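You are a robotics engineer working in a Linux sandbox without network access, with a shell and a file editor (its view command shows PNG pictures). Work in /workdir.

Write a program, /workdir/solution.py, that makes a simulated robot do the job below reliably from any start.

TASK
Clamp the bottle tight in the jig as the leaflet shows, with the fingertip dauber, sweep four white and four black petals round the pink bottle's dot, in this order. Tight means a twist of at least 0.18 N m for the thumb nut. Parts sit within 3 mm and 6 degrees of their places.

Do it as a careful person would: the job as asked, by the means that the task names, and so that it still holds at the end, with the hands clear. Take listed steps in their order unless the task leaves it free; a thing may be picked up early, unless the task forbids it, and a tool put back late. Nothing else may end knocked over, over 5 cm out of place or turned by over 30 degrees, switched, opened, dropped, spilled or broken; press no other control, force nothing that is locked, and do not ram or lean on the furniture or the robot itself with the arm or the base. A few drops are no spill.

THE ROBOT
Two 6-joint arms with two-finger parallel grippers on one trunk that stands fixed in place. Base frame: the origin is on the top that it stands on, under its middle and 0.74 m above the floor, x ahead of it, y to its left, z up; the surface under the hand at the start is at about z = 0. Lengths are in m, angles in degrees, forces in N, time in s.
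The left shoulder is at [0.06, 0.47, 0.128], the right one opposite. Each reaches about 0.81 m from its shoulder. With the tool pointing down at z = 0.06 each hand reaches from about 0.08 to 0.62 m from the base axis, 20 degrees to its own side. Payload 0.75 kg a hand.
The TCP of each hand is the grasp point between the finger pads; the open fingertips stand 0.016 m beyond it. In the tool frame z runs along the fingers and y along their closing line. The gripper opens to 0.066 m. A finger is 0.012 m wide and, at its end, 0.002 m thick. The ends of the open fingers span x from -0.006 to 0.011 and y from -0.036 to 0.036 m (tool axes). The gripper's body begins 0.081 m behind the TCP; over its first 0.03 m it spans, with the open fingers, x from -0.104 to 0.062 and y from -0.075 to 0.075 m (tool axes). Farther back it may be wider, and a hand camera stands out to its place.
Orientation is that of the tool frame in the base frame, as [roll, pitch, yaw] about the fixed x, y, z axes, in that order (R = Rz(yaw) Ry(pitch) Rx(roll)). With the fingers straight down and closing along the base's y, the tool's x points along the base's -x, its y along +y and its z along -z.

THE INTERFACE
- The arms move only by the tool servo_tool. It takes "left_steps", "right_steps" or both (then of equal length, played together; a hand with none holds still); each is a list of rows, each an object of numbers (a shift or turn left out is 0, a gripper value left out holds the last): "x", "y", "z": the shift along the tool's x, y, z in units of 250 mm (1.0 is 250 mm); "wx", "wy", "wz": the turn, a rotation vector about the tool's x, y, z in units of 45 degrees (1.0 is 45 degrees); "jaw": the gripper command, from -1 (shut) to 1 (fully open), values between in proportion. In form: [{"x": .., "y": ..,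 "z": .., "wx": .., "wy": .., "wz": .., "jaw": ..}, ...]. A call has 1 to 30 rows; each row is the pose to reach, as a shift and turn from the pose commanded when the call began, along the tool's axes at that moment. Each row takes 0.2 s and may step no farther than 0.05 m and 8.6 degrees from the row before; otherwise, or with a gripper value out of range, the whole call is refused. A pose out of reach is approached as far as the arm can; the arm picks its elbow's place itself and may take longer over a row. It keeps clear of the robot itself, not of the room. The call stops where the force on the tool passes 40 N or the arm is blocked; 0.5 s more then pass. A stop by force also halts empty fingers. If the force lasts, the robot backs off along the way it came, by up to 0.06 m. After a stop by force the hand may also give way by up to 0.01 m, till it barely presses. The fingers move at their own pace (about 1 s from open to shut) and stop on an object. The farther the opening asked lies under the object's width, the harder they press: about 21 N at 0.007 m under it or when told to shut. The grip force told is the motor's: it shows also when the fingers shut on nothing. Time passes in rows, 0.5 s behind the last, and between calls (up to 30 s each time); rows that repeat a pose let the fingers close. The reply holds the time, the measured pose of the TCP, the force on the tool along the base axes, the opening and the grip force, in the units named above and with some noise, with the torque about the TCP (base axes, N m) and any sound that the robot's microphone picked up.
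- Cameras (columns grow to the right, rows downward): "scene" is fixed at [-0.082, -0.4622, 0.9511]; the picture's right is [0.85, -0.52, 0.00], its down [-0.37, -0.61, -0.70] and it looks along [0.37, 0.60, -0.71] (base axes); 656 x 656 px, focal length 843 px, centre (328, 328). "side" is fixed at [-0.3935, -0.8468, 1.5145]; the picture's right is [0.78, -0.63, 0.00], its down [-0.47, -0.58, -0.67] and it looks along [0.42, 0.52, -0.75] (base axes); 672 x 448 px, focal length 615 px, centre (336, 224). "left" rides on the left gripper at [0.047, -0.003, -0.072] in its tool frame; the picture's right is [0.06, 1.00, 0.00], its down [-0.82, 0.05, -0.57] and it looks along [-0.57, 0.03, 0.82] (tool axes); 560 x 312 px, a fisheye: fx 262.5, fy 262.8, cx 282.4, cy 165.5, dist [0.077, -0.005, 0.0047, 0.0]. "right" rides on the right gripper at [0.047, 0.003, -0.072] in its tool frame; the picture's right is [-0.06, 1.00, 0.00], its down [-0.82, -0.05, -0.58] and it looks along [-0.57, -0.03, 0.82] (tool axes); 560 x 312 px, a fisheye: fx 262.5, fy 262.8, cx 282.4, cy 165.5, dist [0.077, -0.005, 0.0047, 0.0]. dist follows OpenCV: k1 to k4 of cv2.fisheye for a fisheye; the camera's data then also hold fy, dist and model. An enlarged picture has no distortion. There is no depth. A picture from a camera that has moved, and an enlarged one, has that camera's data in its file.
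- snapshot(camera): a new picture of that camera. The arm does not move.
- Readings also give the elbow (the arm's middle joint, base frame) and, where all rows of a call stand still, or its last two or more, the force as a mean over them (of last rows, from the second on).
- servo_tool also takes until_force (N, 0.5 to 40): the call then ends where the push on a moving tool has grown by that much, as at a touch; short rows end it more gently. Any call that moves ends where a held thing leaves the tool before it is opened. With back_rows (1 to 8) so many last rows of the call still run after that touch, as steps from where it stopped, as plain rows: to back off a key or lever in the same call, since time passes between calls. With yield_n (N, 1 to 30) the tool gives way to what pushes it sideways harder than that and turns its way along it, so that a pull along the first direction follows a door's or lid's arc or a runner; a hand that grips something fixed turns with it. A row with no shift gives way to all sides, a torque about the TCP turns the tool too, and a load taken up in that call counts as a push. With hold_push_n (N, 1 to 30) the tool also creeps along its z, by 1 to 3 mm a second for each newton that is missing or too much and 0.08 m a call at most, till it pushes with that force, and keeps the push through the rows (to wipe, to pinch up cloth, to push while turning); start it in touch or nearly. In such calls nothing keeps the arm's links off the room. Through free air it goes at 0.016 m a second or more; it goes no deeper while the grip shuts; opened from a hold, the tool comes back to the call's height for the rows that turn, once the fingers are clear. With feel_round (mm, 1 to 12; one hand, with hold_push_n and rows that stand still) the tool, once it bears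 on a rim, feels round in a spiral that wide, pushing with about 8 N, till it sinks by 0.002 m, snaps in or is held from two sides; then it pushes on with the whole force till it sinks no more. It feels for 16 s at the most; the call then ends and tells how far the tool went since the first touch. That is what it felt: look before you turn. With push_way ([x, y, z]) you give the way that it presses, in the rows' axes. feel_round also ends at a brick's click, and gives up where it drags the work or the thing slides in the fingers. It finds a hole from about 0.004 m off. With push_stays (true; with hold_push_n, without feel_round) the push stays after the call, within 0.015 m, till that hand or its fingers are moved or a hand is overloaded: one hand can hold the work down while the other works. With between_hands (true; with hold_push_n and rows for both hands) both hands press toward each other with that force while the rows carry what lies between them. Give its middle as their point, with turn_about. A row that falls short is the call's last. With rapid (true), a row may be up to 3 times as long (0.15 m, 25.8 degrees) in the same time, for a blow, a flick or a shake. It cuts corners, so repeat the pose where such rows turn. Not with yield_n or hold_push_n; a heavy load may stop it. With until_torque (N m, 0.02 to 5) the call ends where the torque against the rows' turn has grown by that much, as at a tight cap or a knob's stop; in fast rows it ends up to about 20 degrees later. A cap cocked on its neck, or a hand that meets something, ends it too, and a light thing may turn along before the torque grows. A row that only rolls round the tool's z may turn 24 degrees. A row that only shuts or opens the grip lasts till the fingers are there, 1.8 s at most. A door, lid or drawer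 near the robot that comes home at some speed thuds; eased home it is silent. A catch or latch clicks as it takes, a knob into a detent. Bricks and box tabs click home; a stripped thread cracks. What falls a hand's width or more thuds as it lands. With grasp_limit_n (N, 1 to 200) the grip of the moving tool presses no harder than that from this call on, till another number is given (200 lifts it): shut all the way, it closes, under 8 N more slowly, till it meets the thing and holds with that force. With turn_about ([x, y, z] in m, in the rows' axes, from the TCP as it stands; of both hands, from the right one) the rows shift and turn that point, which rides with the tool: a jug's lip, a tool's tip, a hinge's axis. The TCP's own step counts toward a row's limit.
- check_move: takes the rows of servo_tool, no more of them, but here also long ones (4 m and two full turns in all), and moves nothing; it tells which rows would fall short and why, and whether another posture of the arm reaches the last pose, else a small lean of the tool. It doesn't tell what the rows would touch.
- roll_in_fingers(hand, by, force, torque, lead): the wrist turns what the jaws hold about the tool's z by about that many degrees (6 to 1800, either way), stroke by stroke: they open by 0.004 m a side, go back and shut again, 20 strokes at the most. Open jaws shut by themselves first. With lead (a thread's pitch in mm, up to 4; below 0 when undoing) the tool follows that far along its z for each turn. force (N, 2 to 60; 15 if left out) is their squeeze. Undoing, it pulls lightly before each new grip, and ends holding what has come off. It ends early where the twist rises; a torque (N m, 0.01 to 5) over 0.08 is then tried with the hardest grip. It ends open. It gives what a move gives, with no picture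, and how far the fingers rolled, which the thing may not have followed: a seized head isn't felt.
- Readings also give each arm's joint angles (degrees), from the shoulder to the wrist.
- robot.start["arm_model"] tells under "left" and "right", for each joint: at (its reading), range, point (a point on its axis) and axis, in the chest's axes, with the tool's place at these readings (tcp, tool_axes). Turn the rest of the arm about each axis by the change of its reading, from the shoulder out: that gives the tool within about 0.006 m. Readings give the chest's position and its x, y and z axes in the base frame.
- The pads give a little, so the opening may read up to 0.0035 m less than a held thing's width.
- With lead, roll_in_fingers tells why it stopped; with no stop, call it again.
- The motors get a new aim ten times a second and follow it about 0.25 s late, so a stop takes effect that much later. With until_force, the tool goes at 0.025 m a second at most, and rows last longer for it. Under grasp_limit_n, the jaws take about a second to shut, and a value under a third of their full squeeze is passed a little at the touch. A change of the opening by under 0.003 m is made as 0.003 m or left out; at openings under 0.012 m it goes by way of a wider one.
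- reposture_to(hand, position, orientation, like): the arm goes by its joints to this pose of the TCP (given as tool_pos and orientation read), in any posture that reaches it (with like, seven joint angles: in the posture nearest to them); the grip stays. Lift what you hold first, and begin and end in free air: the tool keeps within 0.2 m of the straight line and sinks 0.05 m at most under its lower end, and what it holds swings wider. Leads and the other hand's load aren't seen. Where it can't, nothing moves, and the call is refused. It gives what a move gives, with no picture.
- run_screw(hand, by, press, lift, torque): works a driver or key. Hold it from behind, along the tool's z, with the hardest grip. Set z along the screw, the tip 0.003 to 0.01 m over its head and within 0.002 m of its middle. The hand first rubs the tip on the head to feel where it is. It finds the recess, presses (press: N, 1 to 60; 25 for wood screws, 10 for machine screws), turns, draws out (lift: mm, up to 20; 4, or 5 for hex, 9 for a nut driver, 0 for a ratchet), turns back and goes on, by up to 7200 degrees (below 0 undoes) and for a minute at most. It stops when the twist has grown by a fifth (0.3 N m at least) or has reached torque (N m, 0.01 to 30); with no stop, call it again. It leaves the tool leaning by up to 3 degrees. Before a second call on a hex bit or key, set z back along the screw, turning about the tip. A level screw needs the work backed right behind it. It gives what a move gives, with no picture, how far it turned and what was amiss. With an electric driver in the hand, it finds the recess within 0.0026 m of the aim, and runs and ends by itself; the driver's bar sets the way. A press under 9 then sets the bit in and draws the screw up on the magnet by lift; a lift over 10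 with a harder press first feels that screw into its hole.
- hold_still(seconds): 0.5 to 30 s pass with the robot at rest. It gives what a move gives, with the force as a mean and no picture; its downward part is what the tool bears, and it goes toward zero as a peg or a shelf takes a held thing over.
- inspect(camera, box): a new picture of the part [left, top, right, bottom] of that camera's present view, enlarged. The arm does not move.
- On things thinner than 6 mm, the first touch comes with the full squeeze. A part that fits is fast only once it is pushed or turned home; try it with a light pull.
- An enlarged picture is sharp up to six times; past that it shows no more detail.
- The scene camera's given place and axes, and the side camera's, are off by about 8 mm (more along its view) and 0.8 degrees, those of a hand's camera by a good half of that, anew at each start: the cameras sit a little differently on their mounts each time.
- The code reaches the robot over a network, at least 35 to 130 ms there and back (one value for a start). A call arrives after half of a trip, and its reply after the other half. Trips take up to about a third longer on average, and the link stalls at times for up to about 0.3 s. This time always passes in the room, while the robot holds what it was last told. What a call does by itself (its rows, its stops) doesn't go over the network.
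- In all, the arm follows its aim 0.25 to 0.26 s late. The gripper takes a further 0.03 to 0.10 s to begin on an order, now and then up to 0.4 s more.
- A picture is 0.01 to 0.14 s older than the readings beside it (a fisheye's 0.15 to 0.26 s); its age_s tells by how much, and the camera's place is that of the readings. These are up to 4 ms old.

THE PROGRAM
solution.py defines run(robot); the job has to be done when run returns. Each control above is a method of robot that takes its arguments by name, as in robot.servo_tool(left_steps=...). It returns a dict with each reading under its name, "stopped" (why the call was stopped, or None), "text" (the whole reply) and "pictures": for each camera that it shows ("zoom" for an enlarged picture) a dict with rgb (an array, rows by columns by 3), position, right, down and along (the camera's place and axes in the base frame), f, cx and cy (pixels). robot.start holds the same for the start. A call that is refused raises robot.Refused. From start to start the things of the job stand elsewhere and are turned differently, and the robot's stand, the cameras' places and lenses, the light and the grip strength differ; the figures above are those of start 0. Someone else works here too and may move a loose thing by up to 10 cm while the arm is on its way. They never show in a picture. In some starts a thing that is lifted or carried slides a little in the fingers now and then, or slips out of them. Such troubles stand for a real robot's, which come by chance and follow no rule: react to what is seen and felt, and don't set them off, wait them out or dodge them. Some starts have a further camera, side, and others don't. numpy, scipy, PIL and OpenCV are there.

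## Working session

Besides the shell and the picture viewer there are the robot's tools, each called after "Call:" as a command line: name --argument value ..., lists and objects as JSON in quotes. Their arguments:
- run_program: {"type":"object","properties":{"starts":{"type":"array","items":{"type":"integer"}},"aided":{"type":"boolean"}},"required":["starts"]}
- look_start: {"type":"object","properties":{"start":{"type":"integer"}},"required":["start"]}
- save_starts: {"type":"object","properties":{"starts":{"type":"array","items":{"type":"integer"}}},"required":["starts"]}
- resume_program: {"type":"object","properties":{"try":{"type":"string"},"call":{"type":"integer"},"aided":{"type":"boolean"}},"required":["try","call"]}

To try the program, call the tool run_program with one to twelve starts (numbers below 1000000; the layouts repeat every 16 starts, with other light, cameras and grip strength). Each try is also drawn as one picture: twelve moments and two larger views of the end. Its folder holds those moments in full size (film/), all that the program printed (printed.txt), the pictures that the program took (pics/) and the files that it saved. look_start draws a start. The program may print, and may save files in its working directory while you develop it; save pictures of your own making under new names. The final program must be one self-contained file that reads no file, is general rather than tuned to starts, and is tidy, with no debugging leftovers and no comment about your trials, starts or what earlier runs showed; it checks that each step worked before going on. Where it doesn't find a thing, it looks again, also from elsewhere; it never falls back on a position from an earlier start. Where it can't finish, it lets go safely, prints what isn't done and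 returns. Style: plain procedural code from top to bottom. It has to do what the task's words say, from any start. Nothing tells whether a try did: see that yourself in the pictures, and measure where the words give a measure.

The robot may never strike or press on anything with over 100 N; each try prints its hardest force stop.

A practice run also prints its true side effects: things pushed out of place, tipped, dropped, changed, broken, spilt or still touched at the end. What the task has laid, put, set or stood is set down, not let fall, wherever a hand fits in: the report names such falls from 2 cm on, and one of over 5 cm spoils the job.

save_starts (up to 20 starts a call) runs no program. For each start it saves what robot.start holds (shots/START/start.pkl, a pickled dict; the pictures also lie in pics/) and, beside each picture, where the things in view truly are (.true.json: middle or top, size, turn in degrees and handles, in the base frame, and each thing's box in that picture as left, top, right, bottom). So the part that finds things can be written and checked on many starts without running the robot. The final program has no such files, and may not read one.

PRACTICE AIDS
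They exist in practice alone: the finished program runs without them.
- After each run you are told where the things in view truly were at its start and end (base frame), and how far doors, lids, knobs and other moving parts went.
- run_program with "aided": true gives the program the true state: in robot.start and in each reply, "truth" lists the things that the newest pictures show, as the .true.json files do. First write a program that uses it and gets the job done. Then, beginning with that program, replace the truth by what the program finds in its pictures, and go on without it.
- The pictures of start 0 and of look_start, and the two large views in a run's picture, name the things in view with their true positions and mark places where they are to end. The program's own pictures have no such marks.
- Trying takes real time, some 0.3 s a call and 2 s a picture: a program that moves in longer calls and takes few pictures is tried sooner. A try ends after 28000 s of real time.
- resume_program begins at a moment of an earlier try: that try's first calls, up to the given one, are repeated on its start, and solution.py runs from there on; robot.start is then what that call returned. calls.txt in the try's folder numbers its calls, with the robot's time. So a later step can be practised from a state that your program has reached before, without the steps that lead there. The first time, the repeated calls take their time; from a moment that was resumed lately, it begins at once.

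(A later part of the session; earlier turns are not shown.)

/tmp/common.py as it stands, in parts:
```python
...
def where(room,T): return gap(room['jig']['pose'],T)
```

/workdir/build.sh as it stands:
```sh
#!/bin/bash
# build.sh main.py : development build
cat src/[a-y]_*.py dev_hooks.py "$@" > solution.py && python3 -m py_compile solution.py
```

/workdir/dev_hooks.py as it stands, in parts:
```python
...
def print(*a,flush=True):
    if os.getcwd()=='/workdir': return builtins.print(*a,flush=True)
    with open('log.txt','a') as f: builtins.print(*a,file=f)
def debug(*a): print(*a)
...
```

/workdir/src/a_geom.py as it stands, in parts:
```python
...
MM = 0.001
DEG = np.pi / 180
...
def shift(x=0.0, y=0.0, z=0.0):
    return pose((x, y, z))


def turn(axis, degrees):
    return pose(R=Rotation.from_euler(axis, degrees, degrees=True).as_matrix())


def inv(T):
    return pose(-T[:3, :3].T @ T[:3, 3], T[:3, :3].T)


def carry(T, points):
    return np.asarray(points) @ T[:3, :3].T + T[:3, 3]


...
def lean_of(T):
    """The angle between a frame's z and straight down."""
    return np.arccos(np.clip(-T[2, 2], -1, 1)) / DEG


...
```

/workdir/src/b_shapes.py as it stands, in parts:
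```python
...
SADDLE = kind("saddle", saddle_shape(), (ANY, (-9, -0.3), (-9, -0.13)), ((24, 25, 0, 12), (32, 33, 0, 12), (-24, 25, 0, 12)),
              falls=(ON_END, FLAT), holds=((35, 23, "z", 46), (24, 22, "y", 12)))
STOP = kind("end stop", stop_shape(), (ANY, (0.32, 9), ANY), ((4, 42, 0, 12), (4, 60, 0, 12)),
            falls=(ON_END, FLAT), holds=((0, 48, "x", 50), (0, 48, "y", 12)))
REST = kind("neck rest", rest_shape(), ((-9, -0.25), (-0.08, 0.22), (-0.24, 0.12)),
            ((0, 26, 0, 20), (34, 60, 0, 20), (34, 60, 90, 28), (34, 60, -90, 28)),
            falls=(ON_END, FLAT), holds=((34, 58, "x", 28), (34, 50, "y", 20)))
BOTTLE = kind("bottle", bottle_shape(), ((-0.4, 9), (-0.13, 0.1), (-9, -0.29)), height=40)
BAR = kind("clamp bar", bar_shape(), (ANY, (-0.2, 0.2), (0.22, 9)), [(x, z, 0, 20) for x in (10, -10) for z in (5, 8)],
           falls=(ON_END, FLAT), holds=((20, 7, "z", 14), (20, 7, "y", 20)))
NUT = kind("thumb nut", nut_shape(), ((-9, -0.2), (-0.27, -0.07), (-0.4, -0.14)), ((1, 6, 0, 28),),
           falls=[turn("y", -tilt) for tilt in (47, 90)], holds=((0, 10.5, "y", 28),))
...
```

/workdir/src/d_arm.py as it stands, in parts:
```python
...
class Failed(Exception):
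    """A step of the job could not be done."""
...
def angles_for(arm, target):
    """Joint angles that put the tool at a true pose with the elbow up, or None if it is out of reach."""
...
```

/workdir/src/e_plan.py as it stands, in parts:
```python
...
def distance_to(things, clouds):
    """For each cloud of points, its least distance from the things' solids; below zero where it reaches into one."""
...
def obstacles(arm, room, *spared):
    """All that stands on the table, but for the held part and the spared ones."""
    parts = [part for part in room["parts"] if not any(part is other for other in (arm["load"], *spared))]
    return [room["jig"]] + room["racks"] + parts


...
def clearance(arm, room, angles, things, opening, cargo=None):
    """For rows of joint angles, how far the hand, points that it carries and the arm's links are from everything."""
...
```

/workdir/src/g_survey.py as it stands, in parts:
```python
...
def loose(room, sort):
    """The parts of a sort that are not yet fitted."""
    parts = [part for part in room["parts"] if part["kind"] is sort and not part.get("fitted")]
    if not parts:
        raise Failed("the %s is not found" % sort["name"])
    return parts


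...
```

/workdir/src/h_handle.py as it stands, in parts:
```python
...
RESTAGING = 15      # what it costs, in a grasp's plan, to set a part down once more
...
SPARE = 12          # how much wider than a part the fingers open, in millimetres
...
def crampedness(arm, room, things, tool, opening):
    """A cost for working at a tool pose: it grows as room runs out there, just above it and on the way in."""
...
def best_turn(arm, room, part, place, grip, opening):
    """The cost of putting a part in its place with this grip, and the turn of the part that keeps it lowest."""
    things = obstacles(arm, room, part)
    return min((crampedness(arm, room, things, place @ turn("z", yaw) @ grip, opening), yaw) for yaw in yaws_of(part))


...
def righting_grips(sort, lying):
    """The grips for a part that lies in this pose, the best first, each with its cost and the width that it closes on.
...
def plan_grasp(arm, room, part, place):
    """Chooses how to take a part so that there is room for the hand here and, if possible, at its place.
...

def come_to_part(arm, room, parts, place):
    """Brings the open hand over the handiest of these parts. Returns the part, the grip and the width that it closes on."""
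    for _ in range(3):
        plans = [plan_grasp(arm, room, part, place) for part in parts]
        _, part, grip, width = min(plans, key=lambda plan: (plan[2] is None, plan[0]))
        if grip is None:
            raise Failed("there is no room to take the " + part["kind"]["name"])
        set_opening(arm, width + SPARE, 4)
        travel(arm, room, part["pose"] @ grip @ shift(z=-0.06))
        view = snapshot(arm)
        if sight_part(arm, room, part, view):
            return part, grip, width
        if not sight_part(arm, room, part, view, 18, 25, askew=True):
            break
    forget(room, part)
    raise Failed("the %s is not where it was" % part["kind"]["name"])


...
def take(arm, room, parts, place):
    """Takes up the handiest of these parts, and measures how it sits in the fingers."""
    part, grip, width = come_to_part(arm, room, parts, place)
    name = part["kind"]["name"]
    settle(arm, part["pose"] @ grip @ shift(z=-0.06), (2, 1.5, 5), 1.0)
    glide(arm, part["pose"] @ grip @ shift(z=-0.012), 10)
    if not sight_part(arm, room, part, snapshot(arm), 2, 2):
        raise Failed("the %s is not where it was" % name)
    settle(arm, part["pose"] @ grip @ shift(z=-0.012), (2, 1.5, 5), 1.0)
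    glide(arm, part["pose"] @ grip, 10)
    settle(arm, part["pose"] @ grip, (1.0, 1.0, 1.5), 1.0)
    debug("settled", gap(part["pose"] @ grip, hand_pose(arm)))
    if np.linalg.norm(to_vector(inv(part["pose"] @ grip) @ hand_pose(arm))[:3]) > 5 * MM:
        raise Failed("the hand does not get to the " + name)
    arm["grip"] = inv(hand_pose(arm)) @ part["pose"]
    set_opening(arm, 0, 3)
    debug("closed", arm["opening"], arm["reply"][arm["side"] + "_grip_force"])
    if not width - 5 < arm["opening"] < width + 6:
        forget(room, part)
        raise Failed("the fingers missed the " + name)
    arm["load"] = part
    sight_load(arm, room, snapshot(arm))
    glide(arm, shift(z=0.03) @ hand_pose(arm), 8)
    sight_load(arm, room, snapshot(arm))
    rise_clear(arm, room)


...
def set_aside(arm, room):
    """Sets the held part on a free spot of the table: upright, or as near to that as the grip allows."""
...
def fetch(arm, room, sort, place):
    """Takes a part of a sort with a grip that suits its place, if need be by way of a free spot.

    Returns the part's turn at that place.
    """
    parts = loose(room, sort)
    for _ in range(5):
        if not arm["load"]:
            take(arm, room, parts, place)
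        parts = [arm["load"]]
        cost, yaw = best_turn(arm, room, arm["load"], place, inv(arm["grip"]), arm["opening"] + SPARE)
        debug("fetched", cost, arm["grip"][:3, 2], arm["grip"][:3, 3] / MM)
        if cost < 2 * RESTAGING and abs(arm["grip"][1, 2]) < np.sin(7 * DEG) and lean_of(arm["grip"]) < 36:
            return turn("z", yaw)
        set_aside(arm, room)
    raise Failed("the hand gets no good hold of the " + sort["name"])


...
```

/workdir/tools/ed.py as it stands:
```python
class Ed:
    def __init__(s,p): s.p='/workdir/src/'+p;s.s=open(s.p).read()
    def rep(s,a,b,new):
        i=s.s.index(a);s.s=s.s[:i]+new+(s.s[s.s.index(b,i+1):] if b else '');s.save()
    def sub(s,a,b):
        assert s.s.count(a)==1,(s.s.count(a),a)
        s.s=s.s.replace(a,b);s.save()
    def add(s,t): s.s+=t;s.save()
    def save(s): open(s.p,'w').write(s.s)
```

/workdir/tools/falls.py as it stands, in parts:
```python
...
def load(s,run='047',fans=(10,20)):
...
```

```bash
cd /workdir && for a in "5 12" "7 9" "7 15" "7 16" "7 26"; do set -- $a; echo "### $a"; awk -v k=$2 '/^=====/{p=($2==k)} p' runs/052_start$1/log.txt | grep -v '^ *\[k\|located' | grep -B6 'passed its limit' | cut -c1-150; done; sed -n '405,409p' runs/052_start5/calls.txt | cut -c1-250;  sed -n '276,280p' runs/052_start7/calls.txt | cut -c1-250
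```

```text
### 5 12
===== 12 fit_part end stop (0, 154, 6.0) 12 attempt 0 call 357 t 588.0
righting [149.83 361.88  16.07  85.24  -0.99   0.67] 107.4 50 (np.float64(32.76007413295019), np.float64(52.5))
way with 0 vias; gaps [20. 20.]
end stop match 0.92 of 142 [-0.61  2.84  1.68  4.41  1.    0.23]
end stop match 0.93 of 107 [-0.83  1.65  0.05  1.05  0.93  2.39]
settled [-1.32  0.86 -2.73 -0.57 -0.09  0.36]
Trouble: the left arm stopped in row 1 (left hand): the force on the tool passed its limit at 45 N (the readings are from after the stop)
### 7 9
down [ 3.13 -0.31  1.18  0.05 -0.3   0.41]
righting [-110.12   50.21    6.     87.07  -26.8   -26.8 ] 72.8 46 (np.float64(37.499999999999986), np.float64(52.500000000000014))
way with 3 vias; gaps [13.75 20.   20.   20.   20.  ]
saddle match 1.00 of 146 [ 1.04  0.61  1.17 -0.74 -0.98  0.17]
saddle match 0.99 of 149 [-0.17  0.48 -0.6   0.01  0.05 -0.27]
settled [ 0.04  1.5  -0.83 -0.24  0.13 -0.38]
Trouble: the left arm stopped in row 1 (left hand): the force on the tool passed its limit at 52 N (the readings are from after the stop)
### 7 15
===== 15 fit_part end stop (0, 154, 6.0) 12 attempt 1 call 583 t 1029.6
righting [  72.98  233.37    4.55   12.65 -119.18 -118.78] 94.5 50 (np.float64(37.49966206155276), np.float64(52.5))
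way with 2 vias; gaps [20.   17.44 15.62 10.72]
end stop match 0.92 of 153 [ 1.47  1.23 -0.13  2.05 -0.07  0.78]
end stop match 0.82 of 111 [ 1.1   2.27  1.73  1.86 -0.72 -1.96]
Trouble: the left arm stopped in row 1 (left hand): the force on the tool passed its limit at 40 N (the readings are from after the stop)
### 7 16
===== 16 fit_part end stop (0, 154, 6.0) 12 attempt 2 call 626 t 1123.2
righting [  71.3   232.63    4.46   10.68 -117.65 -120.65] 78.0 50 (np.float64(28.37066095264984), np.float64(59.99999999999998))
way with 0 vias; gaps [20.   12.84]
end stop match 0.93 of 101 [ 0.36 -0.67  1.13  1.29  0.4  -0.32]
end stop match 0.96 of 94 [ 0.46  0.5   0.73  0.86  0.17 -0.61]
Trouble: the left arm stopped in row 1 (left hand): the force on the tool passed its limit at 40 N (the readings are from after the stop)
### 7 26
===== 26 fit_part thumb nut (36, 90, 113) 10 attempt 0 call 1268 t 2126.1
righting [-133.57  -49.92   10.1   105.9   -36.7   124.42] 94.2 28 (np.float64(13.449180720265531), np.float64(28.00000000000002))
way with 1 vias; gaps [20.   20.   19.78]
thumb nut match 0.80 of 115 [-1.03 -0.82  0.09  0.19 -0.72  0.01]
thumb nut match 0.77 of 115 [ 2.74 -0.38 -0.43 -0.94 -3.75  0.06]
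Trouble: the left arm stopped in row 1 (left hand): the force on the tool passed its limit at 43 N (the readings are from after the stop)
405 656.8 s servo_tool
406 656.9 s snapshot
407 660.0 s servo_tool
408 660.1 s snapshot
409 691.6 s hold_still
276 495.8 s servo_tool
277 495.9 s snapshot
278 499.1 s servo_tool
279 499.1 s snapshot
280 530.5 s servo_tool
```

```bash
cd /workdir && for d in runs/047_start*; do echo $d; grep -E 'DROP (bottle|dauber)| T (left|end) (pink|finger)' $d/log.txt | cut -c1-140; done; ls runs/047_start1 | grep -v '^k' | head -40; cat tools/falls.py
```

```text
runs/047_start0
DROP bottle from 0.045760143446201836 + 3
   T left pink bottle [0.508, 0.121, 0.036] -178.0 90 [-0.009, 0.082]
   T left fingertip dauber [0.432, -0.125, 0.05] -90.0 2 [0.004, 0.096]
DROP dauber from 0.03814626755533627 + 3
   T end pink bottle [0.508, 0.121, 0.036] -178.0 90 [-0.009, 0.082]
   T end fingertip dauber [0.451, -0.222, 0.015] 128.0 90 [0.004, 0.026]
runs/047_start1
DROP bottle from 0.03976119752570015 + 0
   T left pink bottle [0.494, 0.11, 0.036] 174.0 89 [-0.011, 0.084]
   T left fingertip dauber [0.432, -0.125, 0.05] -90.0 2 [0.004, 0.096]
DROP dauber from 0.03874910714478701 + 0
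   T end pink bottle [0.494, 0.11, 0.036] 174.0 89 [-0.011, 0.084]
   T end fingertip dauber [0.428, -0.127, 0.05] -77.0 6 [0.003, 0.097]
runs/047_start2
DROP bottle from 0.040378130176429126 + 0
   T left pink bottle [0.49, 0.114, 0.036] -180.0 89 [-0.014, 0.087]
   T left fingertip dauber [0.432, -0.125, 0.05] -90.0 2 [0.004, 0.096]
DROP dauber from 0.040791848090859645 + 2
   T end pink bottle [0.49, 0.114, 0.036] -180.0 89 [-0.014, 0.087]
   T end fingertip dauber [0.429, -0.128, 0.05] -92.0 8 [0.003, 0.097]
runs/047_start3
DROP bottle from 0.0399995674213673 + 0
DROP dauber from 0.04093474669558214 + 3
runs/047_start4
DROP bottle from 0.038566711946706266 + 1
DROP dauber from 0.044270677455058825 + 1
runs/047_start5
DROP bottle from 0.043160447315661904 + 3
   T left pink bottle [0.428, 0.1, 0.04] 0.0 89 [-0.004, 0.085]
   T left fingertip dauber [0.432, -0.125, 0.05] -90.0 2 [0.004, 0.096]
DROP dauber from 0.04016676978180662 + 1
   T end pink bottle [0.428, 0.1, 0.04] 0.0 89 [-0.004, 0.085]
   T end fingertip dauber [0.429, -0.128, 0.05] -118.0 7 [0.003, 0.097]
runs/047_start6
DROP bottle from 0.03976745247927493 + 1
   T left pink bottle [0.423, 0.102, 0.041] 9.0 91 [-0.001, 0.083]
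   T left fingertip dauber [0.432, -0.125, 0.05] -90.0 2 [0.004, 0.096]
DROP dauber from 0.04150247738119259 + 0
   T end pink bottle [0.423, 0.102, 0.041] 9.0 91 [-0.001, 0.083]
   T end fingertip dauber [0.428, -0.123, 0.05] -90.0 6 [0.003, 0.097]
runs/047_start9
DROP bottle from 0.04019626381856164 + 3
   T left pink bottle [0.431, 0.101, 0.04] 0.0 90 [-0.01, 0.09]
   T left fingertip dauber [0.432, -0.125, 0.05] -90.0 2 [0.004, 0.096]
DROP dauber from 0.04025058290793269 + 3
   T end pink bottle [0.431, 0.101, 0.04] 0.0 90 [-0.01, 0.09]
   T end fingertip dauber [0.433, -0.126, 0.05] -99.0 8 [0.003, 0.097]
calls.txt
film.png
log.txt
printed.txt
records.pkl
solution.py
state_01.pkl
state_02.pkl
state_03.pkl
state_04.pkl
state_05.pkl
state_06.pkl
state_07.pkl
state_08.pkl
state_09.pkl
state_10.pkl
state_11.pkl
state_12.pkl
state_13.pkl
state_14.pkl
state_15.pkl
state_16.pkl
state_17.pkl
trace.txt
truth_before.pkl
truth_end.pkl
truth_left.pkl
import sys,pickle,glob;sys.path.insert(0,'/workdir')
import solution as S
from solution import *
def load(s,run='047',fans=(10,20)):
    d='/workdir/runs/%s_start%d/'%(run,s)
    st=pickle.load(open(d+'state_07.pkl','rb'));room,arm=st['room'],st['left']
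    kinds={(k['name'],len(k['skin'])):k for k in(SADDLE,STOP,REST,BOTTLE,BAR,NUT,HOLDER,HANDLE,DAUBER)}
    R=[r for r in pickle.load(open(d+'records.pkl','rb')) if r['name']=='survey' and r['side']=='left'][fans[0]:fans[1]]
    views=[]
    for r in R:
        a=dict(arm,mount=r['mount'],opening=r['opening'],angles=r['angles'],read=r['read'],errors=r['errors'],load=None)
        correct(a,r['tool'])
        views.append(with_tones(a,prepare(r['view'])))
    try: T=pickle.load(open(d+'truth_left.pkl','rb'))
    except Exception: T=[]
    room['parts']=[]
    return arm,room,views,T
def against(room,part,T):
    F=TRUE_JIG@inv(room['jig']['pose']);P=F@part['pose'];sk=part['kind']['skin'];c=carry(P,(sk.min(0)+sk.max(0))/2)
    own=[t for t in T if NAMES.get(t['name']) is part['kind']]
    tilt=np.degrees(np.arccos(P[2,2].clip(-1,1)))
    if not own: return 'at %s tilt %.0f'%(c*1000,tilt)
    t=min(own,key=lambda t:np.linalg.norm(c-t['centre']))
    return 'off %s tilt %.0f/%s'%(np.round((c-t['centre'])*1000),tilt,t['tilt'])
```

View /workdir/start0/pics/000_scene.png

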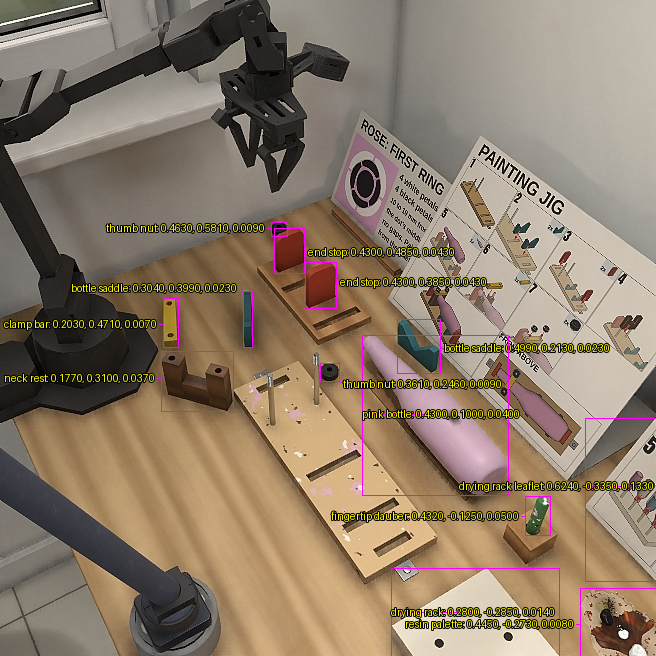

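```bash
cd /workdir && python3 - <<'E'
import sys; sys.path.insert(0,'tools')
from ed import Ed
e=Ed('h_handle.py')
e.sub('''def come_to_part(arm, room, parts, place):
    """Brings the open hand over the handiest of these parts. Returns the part, the grip and the width that it closes on."""
    for _ in range(3):
        plans = [plan_grasp(arm, room, part, place) for part in parts]
        _, part, grip, width = min(plans, key=lambda plan: (plan[2] is None, plan[0]))
        if grip is None:
            raise Failed("there is no room to take the " + part["kind"]["name"])
''','''def plan_way_to(arm, room, parts, place):
    """The plan for the handiest of these parts or, if all are hemmed in, for a loose neighbour that is in the way."""
    plans = [plan_grasp(arm, room, part, place) for part in parts]
    plan = min(plans, key=lambda plan: (plan[2] is None, plan[0]))
    if plan[2] is not None:
        return plan
    points = np.array([carry(part["pose"], part["kind"]["skin"]) for part in parts])
    others = [other for other in obstacles(arm, room, *parts) if "kind" in other and other["kind"]["grips"] and not other.get("fitted")]
    for other in sorted(others, key=lambda other: distance_to([other], points).min()):
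        plan = plan_grasp(arm, room, other, place)
        if plan[2] is not None and distance_to([other], points).min() < 0.04:
            return plan
    raise Failed("there is no room to take the " + parts[0]["kind"]["name"])


def come_to_part(arm, room, parts, place):
    """Brings the open hand over one of these parts, or one in their way. Returns it, the grip and the width that it closes on."""
    for _ in range(3):
        _, part, grip, width = plan_way_to(arm, room, parts, place)
''')
e.sub('''    parts = loose(room, sort)
    for _ in range(5):
        if not arm["load"]:
            take(arm, room, parts, place)
        parts = [arm["load"]]
        cost, yaw = best_turn(arm, room, arm["load"], place, inv(arm["grip"]), arm["opening"] + SPARE)
        debug("fetched", cost, arm["grip"][:3, 2], arm["grip"][:3, 3] / MM)
        if cost < 2 * RESTAGING and abs(arm["grip"][1, 2]) < np.sin(7 * DEG) and lean_of(arm["grip"]) < 36:
            return turn("z", yaw)
        set_aside(arm, room)
''','''    parts = loose(room, sort)
    for _ in range(6):
        if not arm["load"]:
            take(arm, room, parts, place)
        if arm["load"]["kind"] is sort:
            parts = [arm["load"]]
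            cost, yaw = best_turn(arm, room, arm["load"], place, inv(arm["grip"]), arm["opening"] + SPARE)
            debug("fetched", cost, arm["grip"][:3, 2], arm["grip"][:3, 3] / MM)
            if cost < 2 * RESTAGING and abs(arm["grip"][1, 2]) < np.sin(7 * DEG) and lean_of(arm["grip"]) < 36:
                return turn("z", yaw)
        set_aside(arm, room)
''')
e.sub('''    """Takes up the handiest of these parts, and measures how it sits in the fingers."""''','''    """Takes up one of these parts, or one in their way, and measures how it sits in the fingers."""''')
E
./build.sh tools/common.py; cat > /tmp/t12.py <<'E'
import sys,time;sys.path.insert(0,'/workdir/tools')
from falls import *
def st(p):
    st=pickle.load(open(p,'rb'));room,arm=st['room'],st['left']
    kinds={k['name']:k for k in(SADDLE,STOP,REST,BOTTLE,BAR,NUT)}
    for p in room['parts']: p['kind']=kinds[p['kind']['name']];p['shape']=p['kind']['shape']
    return arm,room
if __name__=='__main__':
    arm,room=st('/workdir/runs/052_start13/state_13.pkl')
    print([(p['kind']['name'],where(room,p['pose'])[:3].round()) for p in room['parts']])
    r=plan_way_to(arm,room,loose(room,STOP),room['jig']['pose']@shift(0,.154,.006));print(r[1]['kind']['name'])
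    arm,room=st('/workdir/runs/052_start3/state_23.pkl')
    print([(p['kind']['name'],where(room,p['pose'])[:3].round()) for p in room['parts']])
    part=loose(room,NUT)[0];things=obstacles(arm,room,part)
    print(lean_of(part['pose']))
    for cost,grip,width in righting_grips(NUT,part['pose'])[:40]:
        T=part['pose']@grip;a=angles_for(arm,T)
        print('%.0f'%cost,T[:3,2],T[:3,0],None if a is None else (clearance(arm,room,a[None],things,40)/MM,clearance(arm,room,a[None],[],40)/MM,a[5]), crampedness(arm,room,things,T,40))
E
python3 /tmp/t12.py; grep -n 'def lean_of' -A4 src/a_geom.py
```

```text
[('saddle', array([   1., -105.,    6.])), ('saddle', array([  1., -15.,   6.])), ('end stop', array([  -0., -154.,    7.])), ('bottle', array([156.,  -8.,  40.])), ('end stop', array([ 46., 302.,   9.])), ('clamp bar', array([ -6., 429.,   0.])), ('neck rest', array([-48., 327.,   0.])), ('thumb nut', array([178., 179.,   0.])), ('thumb nut', array([220., 429.,   0.]))]
righting [ 46.36 301.55   9.11  77.61 -56.31 -48.47] 180.0 0 False
grasp [-47.88 327.36 172.94] 2.1 0 (1, 0, 0)
neck rest
[('saddle', array([ -0., -15.,   6.])), ('saddle', array([  -0., -105.,    7.])), ('end stop', array([  0., 154.,   7.])), ('end stop', array([   0., -154.,    7.])), ('bottle', array([ 1., -1., 73.])), ('neck rest', array([ 1., 89., 18.])), ('clamp bar', array([ 0., 90., 93.])), ('thumb nut', array([-36.,  90., 113.])), ('thumb nut', array([-82., -82.,   1.]))]
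131.92408278859915
13 [-0.05  0.18 -0.98] [-0.1   0.98  0.18] (array([-15.26]), array([8.03]), np.float64(-6.040266767448344)) 258.46856086085876
13 [-0.05  0.18 -0.98] [-0.1   0.98  0.18] (array([-15.26]), array([8.03]), np.float64(-6.040266767448344)) 258.46856086085876
14 [-0.08  0.54 -0.84] [-0.07  0.84  0.55] (array([-14.18]), array([10.48]), np.float64(-5.682529107438199)) inf
14 [-0.08  0.54 -0.84] [-0.07  0.84  0.55] (array([-14.18]), array([10.48]), np.float64(-5.682529107438199)) inf
14 [-0.06  0.31 -0.95] [-0.09  0.95  0.31] (array([-17.12]), array([7.6]), np.float64(-5.491315628066246)) 282.6281546510712
14 [-0.06  0.31 -0.95] [-0.09  0.95  0.31] (array([-17.12]), array([7.6]), np.float64(-5.491315628066246)) 282.6281546510712
14 [-0.08  0.54 -0.84] [-0.07  0.84  0.55] (array([-17.64]), array([7.13]), np.float64(-5.611688359019354)) inf
14 [-0.08  0.54 -0.84] [-0.07  0.84  0.55] (array([-17.64]), array([7.13]), np.float64(-5.611688359019354)) inf
14 [-0.09  0.64 -0.76] [-0.06  0.76  0.65] None inf
14 [-0.09  0.64 -0.76] [-0.06  0.76  0.65] None inf
14 [-0.03  0.05 -1.  ] [-0.1   0.99  0.05] (array([-11.58]), array([8.57]), np.float64(-7.015479299552055)) 210.67035292983232
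14 [-0.03  0.05 -1.  ] [-0.1   0.99  0.05] (array([-11.58]), array([8.57]), np.float64(-7.015479299552055)) 210.67035292983232
15 [-0.07  0.43 -0.9 ] [-0.08  0.9   0.43] (array([-17.96]), array([7.3]), np.float64(-5.323444331640928)) 293.5216186715922
15 [-0.07  0.43 -0.9 ] [-0.08  0.9   0.43] (array([-17.96]), array([7.3]), np.float64(-5.323444331640928)) 293.5216186715922
15 [-0.07  0.43 -0.9 ] [-0.08  0.9   0.43] (array([-14.32]), array([10.9]), np.float64(-5.348048428533133)) 246.18632709197564
15 [-0.07  0.43 -0.9 ] [-0.08  0.9   0.43] (array([-14.32]), array([10.9]), np.float64(-5.348048428533133)) 246.18632709197564
15 [-0.09  0.64 -0.76] [-0.06  0.76  0.65] None inf
15 [-0.09  0.64 -0.76] [-0.06  0.76  0.65] None inf
16 [-0.06  0.31 -0.95] [-0.09  0.95  0.31] (array([-13.36]), array([11.4]), np.float64(-5.500230910494793)) 233.73866450679387
16 [-0.06  0.31 -0.95] [-0.09  0.95  0.31] (array([-13.36]), array([11.4]), np.float64(-5.500230910494793)) 233.73866450679387
16 [-0.05  0.18 -0.98] [ 0.1  -0.98 -0.18] None inf
16 [-0.05  0.18 -0.98] [ 0.1  -0.98 -0.18] None inf
17 [-0.05  0.18 -0.98] [-0.1   0.98  0.18] (array([-11.46]), array([11.96]), np.float64(-6.0416296090434685)) 209.06148391998425
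17 [-0.05  0.18 -0.98] [-0.1   0.98  0.18] (array([-11.46]), array([11.96]), np.float64(-6.0416296090434685)) 209.06148391998425
18 [-0.03  0.05 -1.  ] [-0.1   0.99  0.05] (array([-10.42]), array([12.56]), np.float64(-7.011278608354104)) 195.48489291265633
18 [-0.03  0.05 -1.  ] [-0.1   0.99  0.05] (array([-10.42]), array([12.56]), np.float64(-7.011278608354104)) 195.48489291265633
20 [-0.06  0.31 -0.95] [ 0.09 -0.95 -0.31] None inf
20 [-0.06  0.31 -0.95] [ 0.09 -0.95 -0.31] None inf
20 [-0.05  0.18 -0.98] [ 0.1  -0.98 -0.18] None inf
20 [-0.05  0.18 -0.98] [ 0.1  -0.98 -0.18] None inf
21 [-0.02 -0.08 -1.  ] [-0.11  0.99 -0.08] (array([-9.91]), array([12.44]), np.float64(-8.567885797150865)) 188.86798520345423
21 [-0.02 -0.08 -1.  ] [-0.11  0.99 -0.08] (array([-9.91]), array([12.44]), np.float64(-8.567885797150865)) 188.86798520345423
22 [-0.06  0.31 -0.95] [ 0.09 -0.95 -0.31] None inf
22 [-0.06  0.31 -0.95] [ 0.09 -0.95 -0.31] None inf
22 [-0.07  0.43 -0.9 ] [ 0.08 -0.9  -0.43] None inf
22 [-0.07  0.43 -0.9 ] [ 0.08 -0.9  -0.43] None inf
23 [-0.07  0.43 -0.9 ] [ 0.08 -0.9  -0.43] None inf
23 [-0.07  0.43 -0.9 ] [ 0.08 -0.9  -0.43] None inf
24 [-0.08  0.54 -0.84] [ 0.07 -0.84 -0.55] None inf
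24 [-0.08  0.54 -0.84] [ 0.07 -0.84 -0.55] None inf
56:def lean_of(T):
57-    """The angle between a frame's z and straight down."""
58-    return np.arccos(np.clip(-T[2, 2], -1, 1)) / DEG
59-
60-
```

```bash
cd /workdir && ./build.sh tools/common.py && rm -rf /tmp/src_053 && cp -r src /tmp/src_053 && df -h /workdir | tail -1 && du -sh runs
```

```text
/dev/vda        252G  5.9G   76G   8% /
4.3G	runs
```

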